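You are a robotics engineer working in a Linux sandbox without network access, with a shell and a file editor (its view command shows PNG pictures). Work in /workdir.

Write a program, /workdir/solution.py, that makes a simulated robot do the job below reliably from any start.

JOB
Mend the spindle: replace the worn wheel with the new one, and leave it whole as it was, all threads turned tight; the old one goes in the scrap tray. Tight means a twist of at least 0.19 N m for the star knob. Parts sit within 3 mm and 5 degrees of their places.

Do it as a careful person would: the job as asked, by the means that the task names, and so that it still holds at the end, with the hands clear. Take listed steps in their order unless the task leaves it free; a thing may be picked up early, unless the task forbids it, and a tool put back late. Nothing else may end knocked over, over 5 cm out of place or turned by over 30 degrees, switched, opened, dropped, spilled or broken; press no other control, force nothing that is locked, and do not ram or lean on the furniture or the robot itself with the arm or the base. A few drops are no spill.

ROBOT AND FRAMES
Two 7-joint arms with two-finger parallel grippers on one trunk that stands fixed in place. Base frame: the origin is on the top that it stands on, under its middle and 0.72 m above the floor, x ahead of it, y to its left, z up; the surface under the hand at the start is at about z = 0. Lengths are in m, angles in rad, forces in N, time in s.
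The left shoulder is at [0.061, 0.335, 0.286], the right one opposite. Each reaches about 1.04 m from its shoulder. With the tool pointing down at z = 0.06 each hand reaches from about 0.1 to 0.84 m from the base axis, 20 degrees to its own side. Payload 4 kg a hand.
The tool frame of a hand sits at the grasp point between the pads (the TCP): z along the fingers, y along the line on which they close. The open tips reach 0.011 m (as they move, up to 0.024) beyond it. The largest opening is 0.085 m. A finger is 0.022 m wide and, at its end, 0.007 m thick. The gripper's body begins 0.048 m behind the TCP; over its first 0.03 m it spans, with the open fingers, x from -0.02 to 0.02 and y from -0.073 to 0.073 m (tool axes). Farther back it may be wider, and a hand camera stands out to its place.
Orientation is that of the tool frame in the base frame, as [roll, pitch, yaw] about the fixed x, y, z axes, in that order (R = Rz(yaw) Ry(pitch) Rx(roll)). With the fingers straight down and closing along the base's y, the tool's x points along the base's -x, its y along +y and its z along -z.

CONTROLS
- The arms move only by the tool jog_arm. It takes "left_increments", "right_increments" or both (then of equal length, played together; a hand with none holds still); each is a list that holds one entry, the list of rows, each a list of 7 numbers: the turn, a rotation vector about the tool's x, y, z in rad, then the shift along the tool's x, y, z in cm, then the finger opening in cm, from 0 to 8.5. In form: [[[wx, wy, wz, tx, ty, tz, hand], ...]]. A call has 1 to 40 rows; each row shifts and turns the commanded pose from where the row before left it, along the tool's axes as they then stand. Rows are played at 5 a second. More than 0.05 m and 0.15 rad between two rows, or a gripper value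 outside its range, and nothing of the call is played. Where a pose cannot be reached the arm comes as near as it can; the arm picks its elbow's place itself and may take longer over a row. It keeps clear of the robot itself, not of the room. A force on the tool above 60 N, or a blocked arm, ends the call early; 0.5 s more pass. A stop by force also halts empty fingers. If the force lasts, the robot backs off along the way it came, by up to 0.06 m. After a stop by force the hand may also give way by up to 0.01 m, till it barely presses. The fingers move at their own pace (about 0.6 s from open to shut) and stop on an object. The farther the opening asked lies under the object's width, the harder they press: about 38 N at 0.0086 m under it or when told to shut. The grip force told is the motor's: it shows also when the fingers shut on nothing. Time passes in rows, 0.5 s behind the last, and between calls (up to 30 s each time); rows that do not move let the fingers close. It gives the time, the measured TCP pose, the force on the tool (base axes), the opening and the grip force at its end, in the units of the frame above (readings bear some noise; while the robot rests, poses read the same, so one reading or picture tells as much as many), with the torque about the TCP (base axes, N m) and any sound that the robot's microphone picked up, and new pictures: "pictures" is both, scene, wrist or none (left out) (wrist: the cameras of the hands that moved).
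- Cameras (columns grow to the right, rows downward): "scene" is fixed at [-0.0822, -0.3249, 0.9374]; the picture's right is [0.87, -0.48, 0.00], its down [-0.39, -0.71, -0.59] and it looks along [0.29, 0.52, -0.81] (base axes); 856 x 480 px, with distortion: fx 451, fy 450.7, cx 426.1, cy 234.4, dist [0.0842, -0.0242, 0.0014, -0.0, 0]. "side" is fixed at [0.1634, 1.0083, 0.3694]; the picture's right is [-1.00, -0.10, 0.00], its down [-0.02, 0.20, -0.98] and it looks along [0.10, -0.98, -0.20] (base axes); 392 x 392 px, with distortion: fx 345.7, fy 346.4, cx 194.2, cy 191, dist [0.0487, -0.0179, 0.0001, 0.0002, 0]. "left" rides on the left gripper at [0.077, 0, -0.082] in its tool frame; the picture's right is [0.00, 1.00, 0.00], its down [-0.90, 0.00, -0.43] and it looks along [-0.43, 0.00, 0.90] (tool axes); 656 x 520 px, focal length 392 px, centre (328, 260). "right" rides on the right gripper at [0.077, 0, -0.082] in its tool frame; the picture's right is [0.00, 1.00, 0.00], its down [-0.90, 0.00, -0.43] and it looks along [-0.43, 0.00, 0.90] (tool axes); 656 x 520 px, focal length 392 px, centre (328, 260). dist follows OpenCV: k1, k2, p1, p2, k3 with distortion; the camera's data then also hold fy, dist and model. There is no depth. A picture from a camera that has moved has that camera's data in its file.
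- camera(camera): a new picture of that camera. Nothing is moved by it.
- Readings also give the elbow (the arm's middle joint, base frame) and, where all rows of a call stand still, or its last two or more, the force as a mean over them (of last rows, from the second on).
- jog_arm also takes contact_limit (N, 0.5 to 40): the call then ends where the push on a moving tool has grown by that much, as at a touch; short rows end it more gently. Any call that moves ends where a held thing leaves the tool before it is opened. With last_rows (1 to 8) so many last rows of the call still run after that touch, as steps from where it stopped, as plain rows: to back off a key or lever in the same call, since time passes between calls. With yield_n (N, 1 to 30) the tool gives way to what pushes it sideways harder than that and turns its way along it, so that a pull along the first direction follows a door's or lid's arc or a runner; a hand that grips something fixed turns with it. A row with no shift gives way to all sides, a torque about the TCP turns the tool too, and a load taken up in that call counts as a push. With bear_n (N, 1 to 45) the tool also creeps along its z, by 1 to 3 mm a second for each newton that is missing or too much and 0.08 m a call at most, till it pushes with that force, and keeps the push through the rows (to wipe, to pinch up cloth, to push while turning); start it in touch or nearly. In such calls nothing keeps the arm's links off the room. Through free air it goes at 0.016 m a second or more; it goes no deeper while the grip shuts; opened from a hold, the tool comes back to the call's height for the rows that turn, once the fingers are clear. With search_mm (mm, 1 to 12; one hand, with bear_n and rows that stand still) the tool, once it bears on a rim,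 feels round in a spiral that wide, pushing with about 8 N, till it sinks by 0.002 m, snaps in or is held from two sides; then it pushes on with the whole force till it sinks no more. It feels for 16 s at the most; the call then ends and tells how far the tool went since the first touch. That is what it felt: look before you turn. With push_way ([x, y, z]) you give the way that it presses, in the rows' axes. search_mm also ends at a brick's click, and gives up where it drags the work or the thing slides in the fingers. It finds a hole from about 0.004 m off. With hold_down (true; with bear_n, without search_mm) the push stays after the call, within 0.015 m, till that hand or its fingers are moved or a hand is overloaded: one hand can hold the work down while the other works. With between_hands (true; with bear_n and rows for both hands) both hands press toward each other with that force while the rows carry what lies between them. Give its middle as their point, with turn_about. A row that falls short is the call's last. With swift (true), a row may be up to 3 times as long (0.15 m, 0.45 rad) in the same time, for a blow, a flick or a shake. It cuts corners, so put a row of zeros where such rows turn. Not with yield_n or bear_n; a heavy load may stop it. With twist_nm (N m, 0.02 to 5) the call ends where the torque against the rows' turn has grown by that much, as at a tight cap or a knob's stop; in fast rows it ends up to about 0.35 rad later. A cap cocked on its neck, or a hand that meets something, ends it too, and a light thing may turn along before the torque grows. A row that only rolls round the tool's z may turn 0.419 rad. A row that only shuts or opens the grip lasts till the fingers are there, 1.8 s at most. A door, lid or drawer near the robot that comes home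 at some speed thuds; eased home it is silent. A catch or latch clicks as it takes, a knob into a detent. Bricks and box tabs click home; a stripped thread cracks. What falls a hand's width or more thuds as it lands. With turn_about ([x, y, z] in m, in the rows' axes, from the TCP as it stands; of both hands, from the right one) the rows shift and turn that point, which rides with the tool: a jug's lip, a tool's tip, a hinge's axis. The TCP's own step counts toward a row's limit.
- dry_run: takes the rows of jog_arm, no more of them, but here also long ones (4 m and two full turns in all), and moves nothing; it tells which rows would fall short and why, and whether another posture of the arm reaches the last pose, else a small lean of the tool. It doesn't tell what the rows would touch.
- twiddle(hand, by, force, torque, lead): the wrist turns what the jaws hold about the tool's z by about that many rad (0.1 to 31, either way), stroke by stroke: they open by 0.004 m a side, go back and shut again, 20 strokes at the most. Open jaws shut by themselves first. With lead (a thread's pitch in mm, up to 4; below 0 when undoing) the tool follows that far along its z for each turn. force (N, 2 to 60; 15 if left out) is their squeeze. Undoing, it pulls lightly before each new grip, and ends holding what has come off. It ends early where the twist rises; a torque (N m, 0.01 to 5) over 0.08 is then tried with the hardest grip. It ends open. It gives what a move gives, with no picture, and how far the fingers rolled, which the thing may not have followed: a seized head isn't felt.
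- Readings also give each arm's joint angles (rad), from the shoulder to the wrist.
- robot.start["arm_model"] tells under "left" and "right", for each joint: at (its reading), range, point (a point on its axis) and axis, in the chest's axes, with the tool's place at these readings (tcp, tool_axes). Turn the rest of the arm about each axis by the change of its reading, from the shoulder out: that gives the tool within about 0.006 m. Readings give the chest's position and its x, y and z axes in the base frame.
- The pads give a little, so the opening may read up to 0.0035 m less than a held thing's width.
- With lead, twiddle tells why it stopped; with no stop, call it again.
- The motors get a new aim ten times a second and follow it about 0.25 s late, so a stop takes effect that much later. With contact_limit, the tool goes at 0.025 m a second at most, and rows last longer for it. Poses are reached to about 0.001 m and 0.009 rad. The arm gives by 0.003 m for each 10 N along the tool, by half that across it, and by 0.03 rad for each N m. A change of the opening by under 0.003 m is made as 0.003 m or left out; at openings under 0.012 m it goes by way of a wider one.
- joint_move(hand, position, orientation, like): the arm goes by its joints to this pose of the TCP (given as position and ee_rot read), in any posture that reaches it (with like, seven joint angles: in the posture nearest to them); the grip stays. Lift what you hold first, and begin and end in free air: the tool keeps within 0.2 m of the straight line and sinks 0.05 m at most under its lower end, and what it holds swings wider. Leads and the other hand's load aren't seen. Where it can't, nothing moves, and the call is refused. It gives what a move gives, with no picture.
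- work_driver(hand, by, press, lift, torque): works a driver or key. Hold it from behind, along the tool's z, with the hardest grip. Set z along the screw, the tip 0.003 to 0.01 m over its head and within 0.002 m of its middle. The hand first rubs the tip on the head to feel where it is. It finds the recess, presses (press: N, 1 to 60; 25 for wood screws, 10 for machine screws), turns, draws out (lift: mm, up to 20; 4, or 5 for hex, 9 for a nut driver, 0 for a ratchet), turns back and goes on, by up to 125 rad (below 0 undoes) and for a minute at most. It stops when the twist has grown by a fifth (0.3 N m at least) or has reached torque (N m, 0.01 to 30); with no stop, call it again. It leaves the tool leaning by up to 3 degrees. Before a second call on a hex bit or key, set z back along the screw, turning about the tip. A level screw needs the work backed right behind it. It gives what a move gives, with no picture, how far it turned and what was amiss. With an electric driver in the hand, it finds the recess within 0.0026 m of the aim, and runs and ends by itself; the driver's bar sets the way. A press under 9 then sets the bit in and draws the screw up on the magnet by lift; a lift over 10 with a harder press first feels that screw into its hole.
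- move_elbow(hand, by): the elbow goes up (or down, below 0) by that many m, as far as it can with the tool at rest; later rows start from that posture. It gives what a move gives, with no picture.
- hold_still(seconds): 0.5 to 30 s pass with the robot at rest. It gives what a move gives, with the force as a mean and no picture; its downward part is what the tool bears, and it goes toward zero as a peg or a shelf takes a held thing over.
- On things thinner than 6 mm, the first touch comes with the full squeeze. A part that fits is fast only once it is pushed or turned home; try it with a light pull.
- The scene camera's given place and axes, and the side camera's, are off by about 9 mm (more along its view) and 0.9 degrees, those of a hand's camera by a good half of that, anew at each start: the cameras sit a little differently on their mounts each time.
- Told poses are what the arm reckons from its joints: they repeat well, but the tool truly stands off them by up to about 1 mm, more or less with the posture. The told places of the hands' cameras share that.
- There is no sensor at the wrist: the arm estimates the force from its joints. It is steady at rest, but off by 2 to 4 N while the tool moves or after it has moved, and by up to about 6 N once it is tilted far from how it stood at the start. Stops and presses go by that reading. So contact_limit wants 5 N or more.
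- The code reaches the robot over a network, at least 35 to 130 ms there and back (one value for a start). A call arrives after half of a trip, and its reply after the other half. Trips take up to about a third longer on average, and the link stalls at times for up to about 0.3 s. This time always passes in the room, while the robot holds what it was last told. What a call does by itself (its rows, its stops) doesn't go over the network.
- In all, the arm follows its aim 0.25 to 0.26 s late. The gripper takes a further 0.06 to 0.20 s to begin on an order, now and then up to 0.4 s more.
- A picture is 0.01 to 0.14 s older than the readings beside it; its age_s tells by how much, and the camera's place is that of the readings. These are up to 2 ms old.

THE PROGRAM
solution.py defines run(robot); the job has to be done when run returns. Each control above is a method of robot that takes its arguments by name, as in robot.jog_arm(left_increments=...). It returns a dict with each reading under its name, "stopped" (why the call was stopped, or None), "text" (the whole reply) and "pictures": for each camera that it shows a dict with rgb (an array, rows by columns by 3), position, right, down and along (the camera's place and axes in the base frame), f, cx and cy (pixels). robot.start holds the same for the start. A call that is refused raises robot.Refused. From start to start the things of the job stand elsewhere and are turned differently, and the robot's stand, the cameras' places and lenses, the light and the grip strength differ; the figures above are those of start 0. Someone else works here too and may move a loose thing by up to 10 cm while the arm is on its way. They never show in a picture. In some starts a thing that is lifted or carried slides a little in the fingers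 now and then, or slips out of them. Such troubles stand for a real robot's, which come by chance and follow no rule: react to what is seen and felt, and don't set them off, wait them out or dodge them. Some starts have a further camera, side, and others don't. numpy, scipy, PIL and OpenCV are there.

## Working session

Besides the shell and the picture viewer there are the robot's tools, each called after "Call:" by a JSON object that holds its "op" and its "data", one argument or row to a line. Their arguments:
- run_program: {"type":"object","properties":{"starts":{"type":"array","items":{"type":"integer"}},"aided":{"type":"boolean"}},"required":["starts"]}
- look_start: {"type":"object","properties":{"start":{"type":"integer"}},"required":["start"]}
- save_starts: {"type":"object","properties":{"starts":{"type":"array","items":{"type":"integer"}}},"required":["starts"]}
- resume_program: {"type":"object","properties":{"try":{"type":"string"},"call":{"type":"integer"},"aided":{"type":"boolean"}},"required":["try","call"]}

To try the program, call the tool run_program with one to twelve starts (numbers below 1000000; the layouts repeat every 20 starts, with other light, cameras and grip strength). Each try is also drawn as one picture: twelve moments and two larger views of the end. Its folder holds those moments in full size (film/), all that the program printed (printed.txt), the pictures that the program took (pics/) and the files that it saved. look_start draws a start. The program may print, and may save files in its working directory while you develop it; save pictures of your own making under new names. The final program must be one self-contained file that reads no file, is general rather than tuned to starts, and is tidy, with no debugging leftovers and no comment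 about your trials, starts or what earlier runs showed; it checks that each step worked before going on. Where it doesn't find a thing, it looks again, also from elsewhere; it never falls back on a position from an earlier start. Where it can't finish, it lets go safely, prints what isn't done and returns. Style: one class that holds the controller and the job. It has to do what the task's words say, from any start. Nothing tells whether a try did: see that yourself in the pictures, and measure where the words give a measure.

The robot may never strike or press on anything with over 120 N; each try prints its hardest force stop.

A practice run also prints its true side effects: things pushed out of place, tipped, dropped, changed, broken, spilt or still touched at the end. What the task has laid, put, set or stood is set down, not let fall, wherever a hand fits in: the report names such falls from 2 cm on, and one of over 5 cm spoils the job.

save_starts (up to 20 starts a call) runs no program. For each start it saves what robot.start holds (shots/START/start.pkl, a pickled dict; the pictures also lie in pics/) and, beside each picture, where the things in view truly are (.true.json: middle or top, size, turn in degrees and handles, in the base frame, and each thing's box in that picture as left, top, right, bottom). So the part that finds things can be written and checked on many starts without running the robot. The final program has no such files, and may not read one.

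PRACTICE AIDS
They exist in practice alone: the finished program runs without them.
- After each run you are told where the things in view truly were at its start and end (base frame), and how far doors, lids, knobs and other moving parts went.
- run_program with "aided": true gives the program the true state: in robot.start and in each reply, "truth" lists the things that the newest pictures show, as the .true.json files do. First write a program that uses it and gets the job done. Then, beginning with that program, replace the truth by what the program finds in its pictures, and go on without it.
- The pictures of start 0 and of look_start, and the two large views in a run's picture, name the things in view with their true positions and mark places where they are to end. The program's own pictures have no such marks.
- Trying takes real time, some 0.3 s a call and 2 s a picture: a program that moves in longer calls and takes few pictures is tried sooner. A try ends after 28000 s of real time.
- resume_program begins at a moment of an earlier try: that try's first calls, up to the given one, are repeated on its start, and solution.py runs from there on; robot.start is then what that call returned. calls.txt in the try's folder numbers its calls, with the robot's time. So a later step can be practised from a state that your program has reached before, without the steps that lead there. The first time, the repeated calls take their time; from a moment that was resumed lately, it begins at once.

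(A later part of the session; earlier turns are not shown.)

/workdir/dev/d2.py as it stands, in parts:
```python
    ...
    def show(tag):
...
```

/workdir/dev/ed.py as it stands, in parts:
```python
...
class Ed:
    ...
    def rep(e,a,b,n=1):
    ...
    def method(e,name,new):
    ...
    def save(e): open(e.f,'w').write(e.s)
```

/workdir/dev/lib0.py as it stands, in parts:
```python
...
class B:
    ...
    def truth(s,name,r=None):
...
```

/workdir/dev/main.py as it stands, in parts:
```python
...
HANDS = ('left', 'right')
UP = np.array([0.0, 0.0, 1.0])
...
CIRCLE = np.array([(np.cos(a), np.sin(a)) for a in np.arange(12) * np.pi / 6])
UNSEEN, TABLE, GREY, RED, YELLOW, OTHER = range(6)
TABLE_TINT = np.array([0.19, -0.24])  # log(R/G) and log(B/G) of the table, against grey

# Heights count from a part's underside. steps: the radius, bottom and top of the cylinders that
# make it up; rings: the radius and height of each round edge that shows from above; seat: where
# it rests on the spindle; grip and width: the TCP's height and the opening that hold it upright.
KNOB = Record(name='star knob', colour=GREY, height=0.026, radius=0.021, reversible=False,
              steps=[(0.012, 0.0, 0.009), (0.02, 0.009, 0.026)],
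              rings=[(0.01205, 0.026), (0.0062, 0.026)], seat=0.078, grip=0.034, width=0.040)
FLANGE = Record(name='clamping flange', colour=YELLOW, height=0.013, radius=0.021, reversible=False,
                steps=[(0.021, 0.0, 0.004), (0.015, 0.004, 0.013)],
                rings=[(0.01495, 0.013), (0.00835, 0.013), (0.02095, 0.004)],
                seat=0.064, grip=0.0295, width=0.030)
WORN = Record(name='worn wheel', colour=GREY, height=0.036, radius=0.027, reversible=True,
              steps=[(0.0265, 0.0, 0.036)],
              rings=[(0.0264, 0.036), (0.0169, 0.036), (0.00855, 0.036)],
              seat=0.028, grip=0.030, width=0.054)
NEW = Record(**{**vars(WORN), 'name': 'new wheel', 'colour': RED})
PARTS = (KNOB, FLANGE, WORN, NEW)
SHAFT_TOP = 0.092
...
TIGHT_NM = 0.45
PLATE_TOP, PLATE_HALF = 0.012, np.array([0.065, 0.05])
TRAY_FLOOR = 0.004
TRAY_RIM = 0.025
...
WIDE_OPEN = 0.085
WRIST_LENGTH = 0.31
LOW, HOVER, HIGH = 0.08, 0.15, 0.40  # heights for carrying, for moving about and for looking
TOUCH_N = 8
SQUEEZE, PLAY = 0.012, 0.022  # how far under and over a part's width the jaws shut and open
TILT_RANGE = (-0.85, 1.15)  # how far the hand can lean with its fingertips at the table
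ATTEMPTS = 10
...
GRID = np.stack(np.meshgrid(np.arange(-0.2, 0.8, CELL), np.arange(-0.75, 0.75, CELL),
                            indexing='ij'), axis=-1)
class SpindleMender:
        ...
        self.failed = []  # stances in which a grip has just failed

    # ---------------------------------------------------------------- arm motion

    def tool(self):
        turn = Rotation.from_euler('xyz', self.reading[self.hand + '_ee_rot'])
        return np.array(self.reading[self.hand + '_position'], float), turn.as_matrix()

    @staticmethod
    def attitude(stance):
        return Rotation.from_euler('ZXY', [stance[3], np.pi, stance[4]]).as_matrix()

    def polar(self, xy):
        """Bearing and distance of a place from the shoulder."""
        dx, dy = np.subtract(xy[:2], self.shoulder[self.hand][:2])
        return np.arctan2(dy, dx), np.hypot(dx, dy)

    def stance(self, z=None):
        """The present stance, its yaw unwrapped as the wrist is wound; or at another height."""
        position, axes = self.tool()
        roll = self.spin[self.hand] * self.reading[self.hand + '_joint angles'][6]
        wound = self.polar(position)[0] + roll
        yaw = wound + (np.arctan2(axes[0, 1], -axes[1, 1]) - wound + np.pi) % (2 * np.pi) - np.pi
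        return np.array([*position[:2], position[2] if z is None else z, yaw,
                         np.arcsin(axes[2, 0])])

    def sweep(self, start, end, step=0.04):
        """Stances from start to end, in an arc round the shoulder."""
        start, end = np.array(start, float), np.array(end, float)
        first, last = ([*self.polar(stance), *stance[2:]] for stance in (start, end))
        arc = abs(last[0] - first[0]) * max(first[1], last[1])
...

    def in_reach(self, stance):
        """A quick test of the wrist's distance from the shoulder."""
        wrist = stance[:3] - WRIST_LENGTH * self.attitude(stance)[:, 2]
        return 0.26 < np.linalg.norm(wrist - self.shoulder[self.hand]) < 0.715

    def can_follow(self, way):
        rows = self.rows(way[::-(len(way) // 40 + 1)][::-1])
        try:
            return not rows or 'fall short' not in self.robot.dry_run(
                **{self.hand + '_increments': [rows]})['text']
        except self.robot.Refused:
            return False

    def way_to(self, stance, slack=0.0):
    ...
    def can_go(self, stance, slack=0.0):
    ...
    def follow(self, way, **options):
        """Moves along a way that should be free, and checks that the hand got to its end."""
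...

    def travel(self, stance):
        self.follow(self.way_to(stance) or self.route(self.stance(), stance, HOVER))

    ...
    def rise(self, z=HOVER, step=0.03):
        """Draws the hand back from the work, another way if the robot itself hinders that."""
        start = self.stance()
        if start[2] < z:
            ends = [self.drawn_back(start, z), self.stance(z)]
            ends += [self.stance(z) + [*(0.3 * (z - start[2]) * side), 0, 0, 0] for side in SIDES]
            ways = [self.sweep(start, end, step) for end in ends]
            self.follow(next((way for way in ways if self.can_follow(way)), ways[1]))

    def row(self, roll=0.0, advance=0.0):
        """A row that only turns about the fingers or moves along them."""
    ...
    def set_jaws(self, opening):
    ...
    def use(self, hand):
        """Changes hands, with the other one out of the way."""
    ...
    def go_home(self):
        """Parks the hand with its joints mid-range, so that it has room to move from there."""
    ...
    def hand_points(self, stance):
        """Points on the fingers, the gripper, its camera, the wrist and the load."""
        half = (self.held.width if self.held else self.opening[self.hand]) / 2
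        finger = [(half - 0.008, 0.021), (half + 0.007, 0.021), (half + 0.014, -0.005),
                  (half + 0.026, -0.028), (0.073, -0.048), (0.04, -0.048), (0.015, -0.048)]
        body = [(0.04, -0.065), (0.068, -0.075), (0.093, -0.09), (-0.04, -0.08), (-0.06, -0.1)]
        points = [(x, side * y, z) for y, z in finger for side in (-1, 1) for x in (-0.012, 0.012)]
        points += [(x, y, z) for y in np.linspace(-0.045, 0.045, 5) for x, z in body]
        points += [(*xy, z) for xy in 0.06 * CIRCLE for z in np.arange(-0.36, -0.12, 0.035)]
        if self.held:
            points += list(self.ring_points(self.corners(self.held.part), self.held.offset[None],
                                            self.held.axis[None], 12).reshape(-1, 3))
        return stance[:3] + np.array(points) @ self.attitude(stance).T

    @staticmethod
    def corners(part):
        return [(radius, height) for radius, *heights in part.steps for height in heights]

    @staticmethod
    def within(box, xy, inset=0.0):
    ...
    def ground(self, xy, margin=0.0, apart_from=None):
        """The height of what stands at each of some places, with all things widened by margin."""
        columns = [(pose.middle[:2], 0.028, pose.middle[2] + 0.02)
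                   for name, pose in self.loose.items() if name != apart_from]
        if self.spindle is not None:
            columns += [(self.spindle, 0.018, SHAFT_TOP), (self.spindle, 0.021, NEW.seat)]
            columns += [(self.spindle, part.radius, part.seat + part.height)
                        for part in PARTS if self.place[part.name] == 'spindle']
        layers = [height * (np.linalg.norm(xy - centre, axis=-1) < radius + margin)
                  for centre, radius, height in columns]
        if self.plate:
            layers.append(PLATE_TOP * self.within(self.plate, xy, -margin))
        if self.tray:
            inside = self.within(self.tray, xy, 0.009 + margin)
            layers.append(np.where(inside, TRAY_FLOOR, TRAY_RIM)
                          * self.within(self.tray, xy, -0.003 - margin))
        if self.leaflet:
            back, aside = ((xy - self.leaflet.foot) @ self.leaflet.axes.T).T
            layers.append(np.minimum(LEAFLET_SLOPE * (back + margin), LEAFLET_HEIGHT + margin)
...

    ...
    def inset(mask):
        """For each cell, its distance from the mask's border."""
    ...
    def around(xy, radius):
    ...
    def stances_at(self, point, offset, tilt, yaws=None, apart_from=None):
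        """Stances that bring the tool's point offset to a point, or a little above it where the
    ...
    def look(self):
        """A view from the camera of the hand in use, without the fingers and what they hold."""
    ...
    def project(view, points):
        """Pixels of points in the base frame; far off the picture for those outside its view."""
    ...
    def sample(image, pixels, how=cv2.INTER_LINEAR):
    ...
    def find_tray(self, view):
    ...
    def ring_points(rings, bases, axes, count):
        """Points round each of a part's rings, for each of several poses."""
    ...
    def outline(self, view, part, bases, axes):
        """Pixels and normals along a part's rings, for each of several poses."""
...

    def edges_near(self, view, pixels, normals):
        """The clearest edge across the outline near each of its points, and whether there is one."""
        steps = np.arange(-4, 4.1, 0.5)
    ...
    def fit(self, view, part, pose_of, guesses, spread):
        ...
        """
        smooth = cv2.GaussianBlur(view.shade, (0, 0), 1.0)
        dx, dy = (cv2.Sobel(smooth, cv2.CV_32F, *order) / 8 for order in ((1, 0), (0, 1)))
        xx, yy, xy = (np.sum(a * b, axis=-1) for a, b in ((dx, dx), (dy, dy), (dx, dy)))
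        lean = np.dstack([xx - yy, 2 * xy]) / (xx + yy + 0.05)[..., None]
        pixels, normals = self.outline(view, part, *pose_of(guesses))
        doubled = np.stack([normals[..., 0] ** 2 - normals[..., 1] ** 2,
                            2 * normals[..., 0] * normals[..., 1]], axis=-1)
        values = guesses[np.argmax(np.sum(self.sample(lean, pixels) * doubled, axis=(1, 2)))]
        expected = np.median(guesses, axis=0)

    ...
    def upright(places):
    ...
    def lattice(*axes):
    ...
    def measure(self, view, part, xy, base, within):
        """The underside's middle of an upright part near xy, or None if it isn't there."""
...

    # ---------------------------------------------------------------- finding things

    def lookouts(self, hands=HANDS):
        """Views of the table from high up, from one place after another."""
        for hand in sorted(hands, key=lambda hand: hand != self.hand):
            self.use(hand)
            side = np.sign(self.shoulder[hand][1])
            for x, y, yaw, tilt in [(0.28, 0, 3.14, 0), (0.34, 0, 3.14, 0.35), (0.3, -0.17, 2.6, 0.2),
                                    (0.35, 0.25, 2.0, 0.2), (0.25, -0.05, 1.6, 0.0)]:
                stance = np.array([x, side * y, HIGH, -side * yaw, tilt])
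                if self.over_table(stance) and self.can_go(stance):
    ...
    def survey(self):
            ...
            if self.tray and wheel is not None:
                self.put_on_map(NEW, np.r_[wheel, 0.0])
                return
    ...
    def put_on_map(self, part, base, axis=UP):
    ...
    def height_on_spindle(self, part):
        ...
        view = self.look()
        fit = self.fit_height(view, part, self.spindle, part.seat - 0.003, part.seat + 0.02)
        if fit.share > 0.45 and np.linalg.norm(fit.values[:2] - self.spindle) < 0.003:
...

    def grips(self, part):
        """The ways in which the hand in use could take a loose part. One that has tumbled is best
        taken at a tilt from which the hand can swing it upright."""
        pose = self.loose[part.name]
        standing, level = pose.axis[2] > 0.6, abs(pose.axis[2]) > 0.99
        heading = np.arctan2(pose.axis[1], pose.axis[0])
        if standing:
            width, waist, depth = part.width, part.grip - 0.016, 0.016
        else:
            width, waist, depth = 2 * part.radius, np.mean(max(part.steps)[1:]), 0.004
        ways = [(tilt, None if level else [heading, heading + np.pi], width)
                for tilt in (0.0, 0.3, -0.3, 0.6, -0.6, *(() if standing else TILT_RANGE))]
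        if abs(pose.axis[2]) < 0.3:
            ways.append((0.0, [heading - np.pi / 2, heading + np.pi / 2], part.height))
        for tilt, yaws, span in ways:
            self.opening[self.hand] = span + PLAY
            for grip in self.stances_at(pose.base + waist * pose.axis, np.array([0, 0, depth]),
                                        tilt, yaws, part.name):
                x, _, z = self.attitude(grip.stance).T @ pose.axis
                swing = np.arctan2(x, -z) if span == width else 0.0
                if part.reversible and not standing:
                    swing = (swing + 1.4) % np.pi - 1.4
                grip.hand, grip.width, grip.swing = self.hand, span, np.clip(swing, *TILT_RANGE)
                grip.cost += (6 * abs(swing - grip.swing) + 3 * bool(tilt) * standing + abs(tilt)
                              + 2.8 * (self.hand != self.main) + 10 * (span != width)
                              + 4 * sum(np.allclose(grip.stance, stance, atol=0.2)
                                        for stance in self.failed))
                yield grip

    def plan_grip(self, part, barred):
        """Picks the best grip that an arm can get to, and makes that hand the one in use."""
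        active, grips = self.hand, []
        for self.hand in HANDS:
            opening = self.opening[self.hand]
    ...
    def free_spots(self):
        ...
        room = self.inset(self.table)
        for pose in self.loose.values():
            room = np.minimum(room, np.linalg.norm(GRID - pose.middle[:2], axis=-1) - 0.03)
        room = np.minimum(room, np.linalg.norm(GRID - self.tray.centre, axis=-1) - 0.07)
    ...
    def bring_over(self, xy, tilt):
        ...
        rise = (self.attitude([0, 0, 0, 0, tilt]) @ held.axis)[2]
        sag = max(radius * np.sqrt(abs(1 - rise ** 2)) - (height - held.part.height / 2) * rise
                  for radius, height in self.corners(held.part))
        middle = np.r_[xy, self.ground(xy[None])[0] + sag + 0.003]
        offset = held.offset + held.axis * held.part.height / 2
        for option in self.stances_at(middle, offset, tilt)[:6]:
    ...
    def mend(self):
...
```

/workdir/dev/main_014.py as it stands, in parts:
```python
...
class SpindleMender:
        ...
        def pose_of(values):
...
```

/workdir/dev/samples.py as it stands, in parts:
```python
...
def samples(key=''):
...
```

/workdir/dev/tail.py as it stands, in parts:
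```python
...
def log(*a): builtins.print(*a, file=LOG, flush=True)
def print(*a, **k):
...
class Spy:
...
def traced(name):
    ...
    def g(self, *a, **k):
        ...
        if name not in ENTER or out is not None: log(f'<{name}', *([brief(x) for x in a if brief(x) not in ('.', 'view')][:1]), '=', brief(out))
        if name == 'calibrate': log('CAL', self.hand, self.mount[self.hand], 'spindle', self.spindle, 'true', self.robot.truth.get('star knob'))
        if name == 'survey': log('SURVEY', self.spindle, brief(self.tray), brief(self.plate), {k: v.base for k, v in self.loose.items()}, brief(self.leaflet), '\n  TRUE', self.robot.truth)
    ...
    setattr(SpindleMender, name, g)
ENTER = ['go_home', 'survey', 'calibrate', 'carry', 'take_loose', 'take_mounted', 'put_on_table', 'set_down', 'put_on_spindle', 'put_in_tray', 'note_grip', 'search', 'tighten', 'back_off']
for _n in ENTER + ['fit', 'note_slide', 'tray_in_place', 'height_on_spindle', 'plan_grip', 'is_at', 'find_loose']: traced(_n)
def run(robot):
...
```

```bash
cd /workdir/dev; cp main.py main_022.py; cat ed.py; cat > e1.py <<'E'
from ed import Ed
e=Ed()
e.rep('''# Heights count from a part's underside. steps: the radius, bottom and top of the cylinders that
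# make it up; rings: the radius and height of each round edge that shows from above; seat: where
# it rests on the spindle; grip and width: the TCP's height and the opening that hold it upright.
KNOB = Record(name='star knob', colour=GREY, height=0.026, radius=0.021, reversible=False,
              steps=[(0.012, 0.0, 0.009), (0.02, 0.009, 0.026)],
              rings=[(0.01205, 0.026), (0.0062, 0.026)], seat=0.078, grip=0.034, width=0.040)
FLANGE = Record(name='clamping flange', colour=YELLOW, height=0.013, radius=0.021, reversible=False,
                steps=[(0.021, 0.0, 0.004), (0.015, 0.004, 0.013)],
                rings=[(0.01495, 0.013), (0.00835, 0.013), (0.02095, 0.004)],
                seat=0.064, grip=0.0295, width=0.030)
WORN = Record(name='worn wheel', colour=GREY, height=0.036, radius=0.027, reversible=True,
              steps=[(0.0265, 0.0, 0.036)],
              rings=[(0.0264, 0.036), (0.0169, 0.036), (0.00855, 0.036)],
              seat=0.028, grip=0.030, width=0.054)
''','''# Heights count from a part's underside. profile: the radius and height of each round edge; rings:
# those that show sharply from above; waist: where it is widest; seat: where it rests on the
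# spindle; grip and width: the TCP's height and the opening that hold it upright.
KNOB = Record(name='star knob', colour=GREY, height=0.026, radius=0.021, reversible=False,
              profile=[(0.0062, 0), (0.012, 0), (0.012, 0.009), (0.018, 0.013), (0.018, 0.026),
                       (0.012, 0.026), (0.0062, 0.026)],
              rings=[(0.01205, 0.026), (0.0062, 0.026)],
              waist=0.0175, seat=0.078, grip=0.034, width=0.040)
FLANGE = Record(name='clamping flange', colour=YELLOW, height=0.013, radius=0.021, reversible=False,
                profile=[(0.00835, 0), (0.021, 0), (0.021, 0.004), (0.015, 0.004), (0.015, 0.013),
                         (0.00835, 0.013)],
                rings=[(0.01495, 0.013), (0.00835, 0.013), (0.02095, 0.004)],
                waist=0.002, seat=0.064, grip=0.0295, width=0.030)
WORN = Record(name='worn wheel', colour=GREY, height=0.036, radius=0.027, reversible=True,
              profile=[(0.00855, 0), (0.0169, 0), (0.0265, 0), (0.0265, 0.036), (0.0169, 0.036),
                       (0.00855, 0.036)],
              rings=[(0.0264, 0.036), (0.0169, 0.036), (0.00855, 0.036)],
              waist=0.018, seat=0.028, grip=0.030, width=0.054)
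''')
e.rep("PLATE_TOP, PLATE_HALF = 0.012,","PLATE_TOP, PLATE_HALF = 0.0105,")
e.rep("WRIST_LENGTH = 0.31\n","UPPER_ARM, FOREARM, WRIST_LENGTH = 0.42, 0.314, 0.31\nELBOW_ROOM = 0.54  # how far to its side an elbow may go before it leaves the table\n")
e.method('in_reach','''    def in_reach(self, stance):
        """A quick test of the wrist's distance from the shoulder, and of the room for the elbow,
        which swings out when the fingers lean in."""
        shoulder, fingers = self.shoulder[self.hand], self.attitude(stance)[:, 2]
        arm = stance[:3] - WRIST_LENGTH * fingers - shoulder
        span, side = np.linalg.norm(arm), np.sign(shoulder[1])
        if not 0.26 < span < 0.715:
            return False
        along = (UPPER_ARM ** 2 - FOREARM ** 2 + span ** 2) / (2 * span)
        swing = np.sqrt((UPPER_ARM ** 2 - along ** 2) * (1 - (arm[1] / span) ** 2))
        swing *= np.clip(-side * fingers[1] / 0.8, 0, 1)
        return side * (shoulder[1] + along * arm[1] / span) + swing < ELBOW_ROOM
''')
e.rep('''    def travel(self, stance):
        self.follow(''','''    def tuck_elbow(self):
        if abs(self.reading[self.hand + '_elbow'][1]) > ELBOW_ROOM - 0.07:
            with suppress(self.robot.Refused):
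                self.reading = self.robot.move_elbow(hand=self.hand, by=0.2)

    def travel(self, stance):
        self.tuck_elbow()
        self.follow(''')
e.rep('''        """Draws the hand back from the work, another way if the robot itself hinders that."""
''','''        """Draws the hand back from the work, another way if the robot itself hinders that."""
        self.tuck_elbow()
''')
e.rep("self.ring_points(self.corners(self.held.part), self.held.offset[None],","self.ring_points(self.held.part.profile, self.held.offset[None],")
e.rep('''    def corners(part):
        return [(radius, height) for radius, *heights in part.steps for height in heights]
''','''    def sag(part, rise):
        """How far a part reaches below its middle when its axis has that upward component."""
        return max(radius * np.sqrt(abs(1 - rise ** 2)) - (height - part.height / 2) * rise
                   for radius, height in part.profile)
''')
e.rep('''        columns = [(pose.middle[:2], 0.028, pose.middle[2] + 0.02)
''','''        columns = [(pose.middle[:2], pose.radius, pose.top)
''')
e.rep('''        sag = max(radius * np.sqrt(abs(1 - rise ** 2)) - (height - held.part.height / 2) * rise
                  for radius, height in self.corners(held.part))
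        middle = np.r_[xy, self.ground(xy[None])[0] + sag + 0.003]
''','''        middle = np.r_[xy, self.ground(xy[None])[0] + self.sag(held.part, rise) + 0.003]
''')
e.rep('''        smooth = cv2.GaussianBlur(view.shade, (0, 0), 1.0)
        dx, dy = (cv2.Sobel(smooth, cv2.CV_32F, *order) / 8 for order in ((1, 0), (0, 1)))
        xx, yy, xy = (np.sum(a * b, axis=-1) for a, b in ((dx, dx), (dy, dy), (dx, dy)))
        lean = np.dstack([xx - yy, 2 * xy]) / (xx + yy + 0.05)[..., None]
        pixels, normals = self.outline(view, part, *pose_of(guesses))
        doubled = np.stack([normals[..., 0] ** 2 - normals[..., 1] ** 2,
                            2 * normals[..., 0] * normals[..., 1]], axis=-1)
        values = guesses[np.argmax(np.sum(self.sample(lean, pixels) * doubled, axis=(1, 2)))]
''','''        pixels, normals = self.outline(view, part, *pose_of(guesses))
        agreement = self.sample(self.grain(view, 0.05), pixels) * self.doubled(normals)
        values = guesses[np.argmax(np.sum(agreement, axis=(1, 2)))]
''')
e.rep('''    def edges_near(self''','''    @staticmethod
    def doubled(vectors):
        """Vectors at twice their angle and the square of their length: opposite ones agree."""
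        x, y = np.moveaxis(vectors, -1, 0)
        return np.stack([x * x - y * y, 2 * x * y], axis=-1)

    def grain(self, view, faint):
        """The doubled normal of the edge at each pixel; short where the edge is faint."""
        smooth = cv2.GaussianBlur(view.shade, (0, 0), 1.0)
        slopes = np.stack([cv2.Sobel(smooth, cv2.CV_32F, *order) / 8
                           for order in ((1, 0), (0, 1))], axis=-1)
        strength = np.sum(slopes ** 2, axis=(2, 3)) + faint
        return self.doubled(slopes).sum(axis=2) / strength[..., None]

    def edges_near(self''')
e.rep('''    # ---------------------------------------------------------------- finding things
''','''    # ---------------------------------------------------------------- matching tumbled parts

    def strokes(self, view, part, middle, axes):
        """Short strokes along a part's edges and flanks, for each of several axes: their two ends
        in pixels, and whether they show."""
        bases = middle - axes * part.height / 2
        ray = (view.origin - middle) / np.linalg.norm(view.origin - middle)
        rings = self.ring_points(part.profile, bases, axes, 48)
        lines = [(rings, np.roll(rings, 1, axis=2))]
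        spoke = np.cross(axes, ray)
        spoke /= np.linalg.norm(spoke, axis=-1, keepdims=True)
        for (radius, bottom), (upper, top) in zip(part.profile, part.profile[1:]):
            for side in (-radius, radius) if radius == upper else ():
                flank = np.linspace(bases + bottom * axes, bases + top * axes, 13, axis=1)
                flank += side * spoke[:, None]
                lines.append((flank[:, 1:], flank[:, :-1]))
        ends = np.concatenate([np.reshape(line, (2, len(axes), -1, 3)) for line in lines], axis=2)
        sight = np.array([ends[0] - bases[:, None] + k * ray for k in (0.001, 0.003, 0.007, 0.012)])
        height = np.sum(sight * axes[:, None], axis=-1)
        solid = 0.99 * np.interp(height, *np.transpose(part.profile)[::-1], left=0, right=0)
        hidden = np.any(np.sum(sight ** 2, axis=-1) - height ** 2 < solid ** 2, axis=0)
        return self.project(view, ends), ~hidden

    def likeness(self, view, part, middles, axes):
        """How well a view shows a part's edges and colour, for each pair of an axis and a middle;
        and for each axis the length of the edges that should show, in mm."""
        centre = middles.mean(axis=(0, 1))
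        origin = self.project(view, centre)
        scale = 0.001 * view.focal[0] / (view.axes[2] @ (centre - view.origin))
        spots = (self.project(view, middles) - origin) / scale
        ends, shows = self.strokes(view, part, centre, axes)
        ends = (ends - origin) / scale
        half, reach = int(abs(ends).max()) + 8, int(abs(spots).max()) + 2
        across = np.arange(-half - reach, half + reach + 1)
        evidence = np.dstack([-self.grain(view, 0.3), view.colour == part.colour])
        evidence = self.sample(cv2.GaussianBlur(evidence, (0, 0), 1.5),
                               origin + scale * np.dstack(np.meshgrid(across, across)))
        runs = (ends[1] - ends[0]) * shows[..., None]
        lengths = np.linalg.norm(runs, axis=-1, keepdims=True)
        scores = []
        for cells, weights in zip(np.round(ends.mean(axis=0) + half).astype(np.int32),
                                  self.doubled(runs) / (lengths + 1e-9)):
            stencil = np.zeros((2 * half + 1, 2 * half + 1, 3), np.float32)
            cv2.fillConvexPoly(stencil, cv2.convexHull(cells), (0, 0, 1))
            stencil -= cv2.GaussianBlur(stencil, (0, 0), 3)
            np.add.at(stencil[..., :2], (cells[:, 1], cells[:, 0]), weights)
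            scores.append(self.sample(cv2.matchTemplate(evidence, stencil, cv2.TM_CCORR),
                                      spots + reach))
        return np.array(scores), lengths.sum(axis=1)[..., None]

    def match(self, views, part, middle):
        """The middle and the axis at which views show a part near a point best, and how well."""
        axis = UP
        for wide, deep, step, count, cone in [(0.036, 0.022, 0.002, 200, -2),
                                              (0.008, 0.012, 0.001, 600, -2),
                                              (0.003, 0.003, 0.0005, 8000, 0.97)]:
            across, up = (np.arange(-size, size + step / 2, step) for size in (wide, deep))
            middles = middle + self.lattice(across, across, up).reshape(-1, len(up), 3)
            rise, turn = np.linspace(-1, 1, count), np.arange(count) * GOLDEN_ANGLE
            axes = np.c_[np.sqrt(1 - rise ** 2)[:, None] * np.c_[np.cos(turn), np.sin(turn)], rise]
            axes = axes[(axes @ axis > cone) & (rise > (-0.2 if part.reversible else -2))]
            scores, lengths = map(sum, zip(*(self.likeness(view, part, middles, axes)
                                             for view in views)))
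            scores = scores - 0.15 * lengths
            for name, pose in self.loose.items():
                scores[:, np.linalg.norm(middles - pose.middle, axis=-1) < 0.015] = 0
            best, *where = np.unravel_index(scores.argmax(), scores.shape)
            middle, axis = middles[tuple(where)], axes[best]
        return middle, axis, scores.max() / lengths[best].item()

    # ---------------------------------------------------------------- finding things
''')
e.rep("for name, pose in self.loose.items():\n                scores","for pose in self.loose.values():\n                scores")
e.rep("UNSEEN, TABLE,","GOLDEN_ANGLE = np.pi * (3 - 5 ** 0.5)\nUNSEEN, TABLE,")
e.rep('''            self.use(hand)
            side = np.sign(self.shoulder[hand][1])
''','''            side = np.sign(self.shoulder[hand][1])
''')
e.rep('''                stance = np.array([x, side * y, HIGH''','''                self.use(hand)
                stance = np.array([x, side * y, HIGH''')
e.method('put_on_map','''    def put_on_map(self, part, base, axis=None):
        """Notes where a part lies about; without an axis it stands upright."""
        tumbled, axis = axis is not None, UP if axis is None else axis
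        middle = base + axis * part.height / 2
        self.loose[part.name] = Record(
            base=base, middle=middle, axis=axis, tumbled=tumbled,
            radius=part.radius + 0.004 * tumbled, top=middle[2] + self.sag(part, -axis[2]))
        self.place[part.name] = 'tray' if self.within(self.tray, middle[:2], 0.015) else 'table'
''')
e.rep("part.seat - 0.003, part.seat + 0.02)","part.seat - 0.003, SHAFT_TOP + 0.003)")
e.method('search','''    def views_round(self, point):
        """Close views of a point from two or three sides, by whichever hand can get them."""
        for hand in sorted(HANDS, key=lambda hand: abs(
                np.linalg.norm((point - self.shoulder[hand])[:2]) - 0.42)):
            self.use(hand)
            self.opening[hand], views, yaws = WIDE_OPEN, [], []
            for option in chain(*(self.stances_at(point, np.array([-0.05, 0, 0.15]), tilt)
                                  for tilt in (0.0, -0.4, 0.4))):
                if all(abs(option.stance[3] - yaw) > 1.4 for yaw in yaws):
                    if self.can_go(option.stance):
                        self.travel(option.stance)
                        views.append(self.look())
                        yaws.append(option.stance[3])
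            if len(views) > 1:
                return views
        return []

    def examine(self, part, point):
        """Puts a part on the map if it lies near a point, in any pose; returns whether it does."""
        views = self.views_round(point)
        middle, axis, score = self.match(views, part, point) if views else (None, None, 0.0)
        if score < 0.33:
            return False
        base = middle - axis * part.height / 2
        floor = self.ground(base[None, :2])[0]
        level = self.measure(views[0], part, base[:2],
                             floor if abs(base[2] - floor) < 0.003 else base[2], 0.003)
        if axis[2] < 0.99 or level is None:
            self.put_on_map(part, base, axis)
        elif np.linalg.norm(level[:2] - self.spindle) < 0.003:
            self.place[part.name] = 'spindle'
        else:
            self.put_on_map(part, level)
        return True

    def leads(self, part, lost):
        """Points where a part may be: on the shaft, and where views from high up show its colour,
        above all on the open table and near where it was lost."""
        for z in np.arange(SHAFT_TOP - 0.002, part.seat + 0.01, -0.04):
            yield np.r_[self.spindle, z]
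        like, ruled_out = np.zeros_like(self.top), self.inland < 0.025
        for count, view in enumerate(self.lookouts()):
            self.tray = self.find_tray(view) or self.tray
            plan = self.plan(view, part.height / 2)
            like |= plan == part.colour
            ruled_out |= plan == TABLE
            ground = self.ground(GRID.reshape(-1, 2), 0.008).reshape(plan.shape)
            cost = np.linalg.norm(GRID - lost[:2], axis=-1) + 0.3 * (ground > 0)
            cost[(self.inset(like & ~ruled_out) < 0.006) | (ground > TRAY_RIM)] = np.inf
            for _ in range(3 if count else 0):
                best = np.unravel_index(cost.argmin(), cost.shape)
                if np.isfinite(cost[best]):
                    yield np.r_[GRID[best], 0.026]
                    cost[self.around(GRID[best], 0.045)] = np.inf
                    ruled_out |= self.around(GRID[best], 0.04)

    def search(self, part):
        """Looks for a part that isn't where it was expected, and puts it on the map."""
        lost = self.tool()[0]
        self.loose.pop(part.name, None)
        self.set_jaws(WIDE_OPEN)
        self.go_home()
        if not any(self.examine(part, point) for point in self.leads(part, lost)):
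            raise LookupError(f'the {part.name} is nowhere to be seen')
''')
e.method('grips','''    def grips(self, part):
        """The ways in which the hand in use could take a loose part. One that has tumbled is best
        taken at a tilt from which the hand can swing it upright."""
        pose = self.loose[part.name]
        standing = pose.axis[2] > 0.6
        heading = np.arctan2(pose.axis[1], pose.axis[0])
        if standing:
            width, waist, depth = part.width, part.grip - 0.016, 0.016
        else:
            width, waist, depth = 2 * part.radius, part.waist, 0.004
        yaws = heading + np.arange(0, 2 * np.pi, np.pi / 10)
        yaws = yaws[abs(np.sin(yaws - heading)) * np.linalg.norm(pose.axis[:2]) < 0.35]
        ways = [(tilt, yaws if pose.tumbled else None, width)
                for tilt in (0.0, 0.3, -0.3, 0.6, -0.6, *(() if standing else TILT_RANGE))]
        if abs(pose.axis[2]) < 0.3:
            ways.append((0.0, [heading - np.pi / 2, heading + np.pi / 2], part.height))
        for tilt, yaws, span in ways:
            self.opening[self.hand] = span + PLAY
            for grip in self.stances_at(pose.base + waist * pose.axis, np.array([0, 0, depth]),
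                                        tilt, yaws, part.name):
                x, y, z = self.attitude(grip.stance).T @ pose.axis
                swing, askew = (np.arctan2(x, -z), abs(y)) if span == width else (0.0, 1.0)
                if part.reversible and not standing:
                    swing = (swing + 1.4) % np.pi - 1.4
                if not standing:
                    swing = (swing - tilt + np.pi) % (2 * np.pi) - np.pi + tilt
                grip.hand, grip.width, grip.swing = self.hand, span, np.clip(swing, *TILT_RANGE)
                grip.cost += (6 * abs(swing - grip.swing) + 3 * bool(tilt) * standing + abs(tilt)
                              + 2.8 * (self.hand != self.main) + 10 * askew
                              + 4 * sum(np.allclose(grip.stance, stance, atol=0.2)
                                        for stance in self.failed))
                yield grip
''')
e.save()
E
python3 e1.py && python3 -c "import main"
```

```text
import re
class Ed:
    def __init__(e,f='main.py'): e.f=f; e.s=open(f).read()
    def rep(e,a,b,n=1):
        assert e.s.count(a)==n or (n==0 and a in e.s),(e.s.count(a),a[:70])
        e.s=e.s.replace(a,b)
    def method(e,name,new):
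        m=re.search(r'(    @staticmethod\n)?    def '+name+r'\(.*?(?=\n    def |\n    @staticmethod|\n    # ---|\n\ndef run)',e.s,re.S)
        assert m,name
        e.s=e.s[:m.start()]+new.strip('\n')+'\n'+e.s[m.end():] if new else e.s[:m.start()]+e.s[m.end()+1:]
    def save(e): open(e.f,'w').write(e.s)
```

```bash
cd /workdir/dev; cat > e2.py <<'E'
from ed import Ed
e=Ed()
e.rep('''                if not standing:
                    swing = (swing - tilt + np.pi) % (2 * np.pi) - np.pi + tilt
''','')
e.rep("            if pose.axis[2] < 0.99:\n","            if pose.tumbled:\n")
e.rep('''        base, axis = pose.base, pose.axis
        if part.reversible and self.attitude([0, 0, 0, 0, grip.swing])[2] @ axes.T @ axis < 0:
            base, axis = base + part.height * axis, -axis
        self.held = Record(part=part, width=grip.width, offset=axes.T @ (base - position),
                           axis=axes.T @ axis, tilt=grip.swing, tumbled=pose.axis[2] < 0.99)
''','''        middle, axis = axes.T @ (pose.middle - position), axes.T @ pose.axis
        if grip.width != part.height:  # the jaws square it up
            axis = axis * [1, 0, 1] / np.hypot(axis[0], axis[2])
        if part.reversible and self.attitude([0, 0, 0, 0, grip.swing])[2] @ axis < 0:
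            axis = -axis
        self.held = Record(part=part, width=grip.width, offset=middle - axis * part.height / 2,
                           axis=axis, tilt=grip.swing, tumbled=pose.tumbled)
''')
e.method('search','''    def search(self, part):
        """Looks for a part that isn't where it was expected, and puts it on the map."""
        last = self.loose.pop(part.name, None)
        points = chain([np.r_[last.middle[:2], 0.026]] if last else [],
                       self.leads(part, self.tool()[0]))
        self.set_jaws(WIDE_OPEN)
        self.go_home()
        if not any(self.examine(part, point) for point in points):
            raise LookupError(f'the {part.name} is nowhere to be seen')
''')
e.rep('''        for _ in range(ATTEMPTS):
            try:
                if self.place[part.name] is None and not self.search(part):
                    raise LookupError(f'the {part.name} is nowhere to be seen')
''','''        for attempt in range(ATTEMPTS):
            try:
                if self.place[part.name] is None:
                    self.search(part)
                    if self.place[part.name] == goal and self.may_stay(part, attempt):
                        return
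''')
e.rep('''    def back_off(self):''','''    def may_stay(self, part, attempt):
        """Whether a part found where it was to go can be left as it lies: on the table if it is
        out of the way, in the tray only if the fingers have failed to set it there properly."""
        if self.place[part.name] == 'table':
            return np.linalg.norm(self.loose[part.name].middle[:2] - self.spindle) > 0.08
        return self.place[part.name] == 'tray' and attempt > ATTEMPTS / 2

    def back_off(self):''')
e.rep("ATTEMPTS = 10","ATTEMPTS = 12")
e.save()
E
python3 e2.py; cat > t3.py <<'E'
from samples import *
rng=np.random.default_rng(0)
neg='neg' in sys.argv
for key in [a for a in sys.argv[1:] if a!='neg']:
  for d,m,views,part in samples(key):
    c,tl,yw=d['truth'][part.name]; t0=time.time(); m.loose={}
    if neg:
        out=[]
        for p in PARTS:
            if p is not part and np.linalg.norm(d['truth'][p.name][0][:2]-c[:2])>0.07:
                mid,ax,sc=m.match(views,p,np.r_[d['guess'],0.026]); out.append(f"{p.name[:4]} {sc:.2f} {np.linalg.norm(mid-c)*1000:.0f}mm")
        print(d['file'],out); continue
    mid,ax,sc=m.match(views,part,np.r_[d['guess']+rng.uniform(-1,1,2)*0.012,0.026])
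    t=np.degrees(np.arccos(ax[2])); e=min(abs(t-tl),abs(180-t-tl)) if part.reversible else abs(t-tl)
    print(d['file'],((mid-c)*1000).round(1),tl,round(t),'BAD' if e>7 or np.linalg.norm(mid-c)>0.003 else '','sc %.2f'%sc,'%.1fs'%(time.time()-t0))
E
(python3 t3.py star clamping > /tmp/a.txt &  python3 t3.py worn new > /tmp/b.txt; wait); cat /tmp/a.txt /tmp/b.txt
```

```text
20st [-0.5 -0.2 -1. ] 0 0  sc 0.48 11.1s
43st [ 0.7  0.4 -1. ] 90 90  sc 0.36 8.8s
41st [-0.1  0.8  2. ] 180 176  sc 0.52 7.2s
44st [ 2.2 -1.7 -1. ] 90 102 BAD sc 0.32 7.0s
45st [-0.6 -1.5  0.5] 0 2  sc 0.52 7.3s
46st [-0.6  1.  -1. ] 0 1  sc 0.54 6.8s
47st [1.9 2.8 3. ] 90 68 BAD sc 0.25 7.8s
50st [ 0.3 -0.8  1. ] 180 177  sc 0.48 9.6s
20cl [-1.  -0.2  0. ] 0 0  sc 0.52 7.0s
43cl [-0.4  0.8  1. ] 22 21  sc 0.55 6.9s
41cl [0.1 0.3 0. ] 21 22  sc 0.60 5.0s
44cl [0.1 1.4 0. ] 180 175  sc 0.76 6.8s
45cl [ 0.1 -0.4  0. ] 0 0  sc 0.64 6.7s
46cl [ 0.  -0.2 -1. ] 0 2  sc 0.65 6.7s
48cl [-0.7  0.7 -1. ] 178 176  sc 0.88 7.9s
51cl [-0.8 -0.   0. ] 0 0  sc 0.58 6.8s
20wo [-0.6 -0.1  0. ] 0 0  sc 0.50 4.4s
43wo [-0.6  0.4  0. ] 90 91  sc 0.39 5.4s
44wo [-0.2  0.7 -1. ] 90 90  sc 0.28 5.7s
45wo [ 0.5 -0.3  1. ] 90 89  sc 0.41 5.5s
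46wo [ 0.5 -0.4 -1. ] 90 91  sc 0.46 5.2s
50wo [-2.3  0.7  0. ] 10 14  sc 0.37 5.3s
20ne [-0.9  0.3  0. ] 0 0  sc 0.68 5.9s
41ne [-0.3  0.9  0. ] 131 50  sc 0.66 5.8s
45ne [-0.2  0.3  0. ] 90 89  sc 0.68 6.4s
46ne [0.4 0.4 0. ] 90 92  sc 0.64 5.8s
47ne [-0.5  0.5  0. ] 163 15  sc 0.68 6.9s
51ne [-0.8 -0.8  1. ] 90 91  sc 0.59 6.7s
```

```bash
cd /workdir/dev; cat > e3.py <<'E'
from ed import Ed
e=Ed()
e.rep('''            cv2.fillConvexPoly(stencil, cv2.convexHull(cells), (0, 0, 1))
''','''            for k in range(len(part.profile) - 1):
                cv2.fillConvexPoly(stencil, cv2.convexHull(cells[48 * k:48 * k + 96]), (0, 0, 1))
''')
e.save()
E
python3 e3.py; cat > t4.py <<'E'
from samples import *
S=list(samples('star'))
def prof(*a): return [(0.0062, 0), (0.012, 0), (0.012, 0.009), *[(r/1000,h/1000) for r,h in a], (0.012, 0.026), (0.0062, 0.026)]
P=[[(18,13),(18,26)],[(18,11),(18,26)],[(18,11),(18,25)],[(18.5,12),(18.5,24)],[(17,10),(17,26)],[(17.5,11),(17.5,25.5)]]
rise=np.linspace(-1,1,1000); turn=np.arange(1000)*GOLDEN_ANGLE
axes = np.c_[np.sqrt(1 - rise ** 2)[:, None] * np.c_[np.cos(turn), np.sin(turn)], rise]
for pr in P[int(sys.argv[1])::2]:
    KNOB.profile=prof(*pr); out=[]
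    for d,m,views,part in S:
        c,tl,yw=d['truth'][part.name]
        a=np.arange(-4,4.1)*0.001; up=np.arange(-9,9.1)*0.001; mids=c+m.lattice(a,a,up).reshape(-1,len(up),3)
        sc,le=map(sum,zip(*(m.likeness(v,part,mids,axes) for v in views))); sc=sc-0.15*le
        b,*w=np.unravel_index(sc.argmax(),sc.shape); other=sc[axes@axes[b]<0.5].max()
        out.append(f"{tl}:{np.degrees(np.arccos(axes[b,2])):.0f} e{np.linalg.norm(mids[tuple(w)]-c)*1000:.0f} s{sc.max()/le[b].item():.2f} m{1-other/sc.max():.2f}")
    print(pr,'|'.join(out))
E
(python3 t4.py 0 > /tmp/a.txt &  python3 t4.py 1 > /tmp/b.txt; wait); cat /tmp/a.txt /tmp/b.txt
```

```text
[(18, 13), (18, 26)] 0:0 e0 s0.48 m0.19|90:91 e0 s0.36 m0.59|180:176 e2 s0.51 m0.29|90:101 e2 s0.34 m0.46|0:4 e2 s0.51 m0.17|0:4 e0 s0.54 m0.10|90:87 e0 s0.30 m0.42|180:180 e1 s0.47 m0.35
[(18, 11), (18, 25)] 0:0 e0 s0.50 m0.14|90:91 e0 s0.40 m0.63|180:180 e2 s0.51 m0.25|90:95 e2 s0.35 m0.50|0:4 e2 s0.54 m0.12|0:4 e0 s0.56 m0.07|90:87 e1 s0.31 m0.43|180:180 e1 s0.46 m0.32
[(17, 10), (17, 26)] 0:0 e0 s0.49 m0.12|90:91 e0 s0.38 m0.66|180:176 e2 s0.48 m0.21|90:101 e2 s0.34 m0.50|0:4 e2 s0.52 m0.08|0:4 e0 s0.56 m0.06|90:68 e6 s0.26 m0.44|180:175 e2 s0.44 m0.25
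[(18, 11), (18, 26)] 0:0 e0 s0.49 m0.15|90:91 e0 s0.37 m0.64|180:180 e2 s0.50 m0.26|90:101 e2 s0.35 m0.51|0:4 e2 s0.54 m0.13|0:4 e0 s0.55 m0.06|90:68 e6 s0.25 m0.43|180:180 e1 s0.45 m0.34
[(18.5, 12), (18.5, 24)] 0:0 e0 s0.48 m0.14|90:91 e0 s0.39 m0.57|180:180 e2 s0.51 m0.26|90:95 e2 s0.37 m0.47|0:0 e2 s0.52 m0.12|0:0 e1 s0.55 m0.07|90:87 e1 s0.32 m0.44|180:180 e1 s0.46 m0.32
[(17.5, 11), (17.5, 25.5)] 0:0 e0 s0.49 m0.15|90:87 e0 s0.38 m0.64|180:180 e2 s0.50 m0.23|90:95 e2 s0.34 m0.49|0:0 e1 s0.54 m0.12|0:4 e0 s0.57 m0.10|90:87 e0 s0.30 m0.43|180:180 e1 s0.46 m0.30
```

```bash
cd /workdir/dev; cat > e4.py <<'E'
from ed import Ed
e=Ed()
e.rep("(0.018, 0.013), (0.018, 0.026),\n                       (0.012, 0.026)","(0.0183, 0.0125), (0.0183, 0.025),\n                       (0.012, 0.026)")
e.rep("if score < 0.33:","if score < 0.24:")
e.save()
e=Ed('tail.py')
e.rep("'search', 'tighten'","'search', 'examine', 'tighten'")
e.rep("        if name == 'calibrate':","""        if name == 'match':
            tr = self.robot.truth.get(a[1].name); self.nm = getattr(self, 'nm', 0) + 1
            log('MATCH', a[1].name, len(a[0]), 'score %.2f' % out[2], 'tilt %.0f' % np.degrees(np.arccos(out[1][2])), 'true', tr and (tr[1], tr[0], ((out[0] - tr[0]) * 1000).round()))
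            pickle.dump(dict(part=a[1].name, views=[Record(**{**vars(v), 'shade': (v.shade ** 2).astype(np.uint8), 'colour': v.colour.astype(np.uint8)}) for v in a[0]], point=a[2], truth=dict(self.robot.truth), out=out, loose=self.loose, spindle=self.spindle), open(f'ex_{self.nm}.pkl', 'wb'))
        if name == 'calibrate':""")
e.rep("'is_at', 'find_loose']","'is_at', 'match']")
e.save()
E
python3 e4.py; cat > d3.py <<'E'

class Slipper(SpindleMender):
    left = 4
    def jog(self, rows, **options):
        if not hasattr(self, 'rng'): self.rng = np.random.default_rng(int(abs(self.robot.start['pictures']['scene']['position'][0]) * 1e6))
        if self.held and self.left and len(rows) > 2 and not options and any(abs(r[3]) + abs(r[4]) + abs(r[5]) > 0.5 for r in rows) and self.rng.random() < min(0.45, 0.03 * len(rows)) * (1.5 if self.held.part is KNOB else 1):
            self.left -= 1
            k = self.rng.integers(1, min(len(rows), 35))
            rows = [list(r) for r in rows[:k + 2]]
            for r in rows[max(k - 1, 1):]: r[6] = self.held.width * 100 + 0.8
            super().jog(rows); super().jog([self.row(advance=-0.02)] * 0 + [[0, 0, 0, 0, 0, 0, 8.0]] * 2)
            log('SIMSLIP', self.held.part.name, self.tool()[0])
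            return 'simulated slip'
        return super().jog(rows, **options)
def run(robot):
    spy = Spy(robot); m = Slipper(spy); spy.m = m
    try: m.mend()
    except Exception:
        log(traceback.format_exc()); builtins.print('CRASH', traceback.format_exc()[-400:])
    log('END t', spy.t, 'calls', spy.n, spy.truth)
E
cat main.py tail.py d3.py > ../solution.py; cd ..; python3 -c "import solution" && rm log.txt
```

```text
(no output)
```

Call:
{"op": "run_program", "data": {
  "starts": [20,41,47],
  "aided": true
}}

```text
start 20: the program ran to its end; ended at 1165 s after 602 calls; force stops 0; side effects: none; picture: runs/023_start20/film.png
truly, at the start (base frame, m): spacer ring middle [0.193, 0.07, 0.024], turned -90.0 degrees; new wheel middle [0.154, 0.23, 0.018], turned 78.0 degrees; clamping flange middle [0.193, 0.07, 0.071], turned -90.0 degrees; star knob middle [0.193, 0.07, 0.091], turned -90.0 degrees; worn wheel middle [0.193, 0.07, 0.046], turned -90.0 degrees; scrap tray top [0.218, -0.15, 0.004], turned -90.0 degrees; leaflet middle [0.515, 0.013, 0.133], turned -94.0 degrees; scrap tray middle [0.218, -0.15, 0.013], turned -90.0 degrees
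truly, at the end (base frame, m): spacer ring middle [0.193, 0.07, 0.024], turned -90.0 degrees; new wheel middle [0.193, 0.07, 0.046], turned 49.0 degrees; clamping flange middle [0.193, 0.071, 0.071], turned -91.0 degrees; star knob middle [0.193, 0.07, 0.091], turned 164.0 degrees; worn wheel middle [0.22, -0.15, 0.022], turned -129.0 degrees; scrap tray top [0.218, -0.15, 0.004], turned -90.0 degrees
star knob: the right hand stopped on its way: simulated slip
new wheel: the right hand stopped on its way: simulated slip
new wheel: the right hand stopped on its way: simulated slip
star knob: the right hand stopped on its way: simulated slip
The spindle is mended and the worn wheel is in the scrap tray.

start 41: the program ran to its end; ended at 1157 s after 641 calls; force stops 0; side effects: none; picture: runs/023_start41/film.png
truly, at the start (base frame, m): spacer ring middle [0.228, -0.168, 0.024], turned -45.0 degrees; new wheel middle [0.117, -0.02, 0.018], turned 62.0 degrees; clamping flange middle [0.228, -0.168, 0.071], turned -45.0 degrees; star knob middle [0.228, -0.168, 0.091], turned -45.0 degrees; worn wheel middle [0.228, -0.168, 0.046], turned -45.0 degrees; scrap tray top [0.402, -0.305, 0.004], turned -45.0 degrees; leaflet middle [0.421, -0.048, 0.133], turned -39.0 degrees; scrap tray middle [0.402, -0.305, 0.013], turned -45.0 degrees
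truly, at the end (base frame, m): spacer ring middle [0.229, -0.167, 0.024], turned -46.0 degrees; new wheel middle [0.229, -0.168, 0.046], turned 72.0 degrees; clamping flange middle [0.229, -0.168, 0.071], turned -117.0 degrees; star knob middle [0.228, -0.168, 0.091], turned 154.0 degrees; worn wheel middle [0.398, -0.3, 0.022], turned -159.0 degrees; scrap tray top [0.402, -0.305, 0.004], turned -45.0 degrees; leaflet middle [0.421, -0.048, 0.133], turned -39.0 degrees
star knob: the left hand stopped on its way: simulated slip
clamping flange: the clamping flange is not where it was
clamping flange: the left hand stopped on its way: simulated slip
clamping flange: the left hand stopped on its way: simulated slip
star knob: the left hand stopped on its way: stopped in row 3 (left hand): the arm was blocked; the commanded pose is now the measured one
The spindle is mended and the worn wheel is in the scrap tray.

start 47: the program ran to its end; ended at 1202 s after 641 calls; force stops 0; side effects: none; picture: runs/023_start47/film.png
truly, at the start (base frame, m): spacer ring middle [0.243, 0.02, 0.024], turned -90.0 degrees; new wheel middle [0.298, 0.22, 0.018], turned 35.0 degrees; clamping flange middle [0.243, 0.02, 0.071], turned -90.0 degrees; star knob middle [0.243, 0.02, 0.091], turned -90.0 degrees; worn wheel middle [0.243, 0.02, 0.046], turned -90.0 degrees; scrap tray top [0.268, -0.2, 0.004], turned -90.0 degrees; leaflet middle [0.535, 0.059, 0.133], turned -94.0 degrees; scrap tray middle [0.268, -0.2, 0.013], turned -90.0 degrees
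truly, at the end (base frame, m): spacer ring middle [0.243, 0.02, 0.024], turned -90.0 degrees; new wheel middle [0.243, 0.021, 0.046], turned 31.0 degrees; clamping flange middle [0.243, 0.02, 0.071], turned -90.0 degrees; star knob middle [0.243, 0.02, 0.091], turned 148.0 degrees; worn wheel middle [0.268, -0.198, 0.022], turned 78.0 degrees; scrap tray top [0.268, -0.2, 0.004], turned -90.0 degrees
worn wheel: the left hand stopped on its way: simulated slip
worn wheel: the left hand stopped on its way: simulated slip
worn wheel: the left hand stopped on its way: simulated slip
worn wheel: the left hand stopped on its way: simulated slip
The spindle is mended and the worn wheel is in the scrap tray.
```

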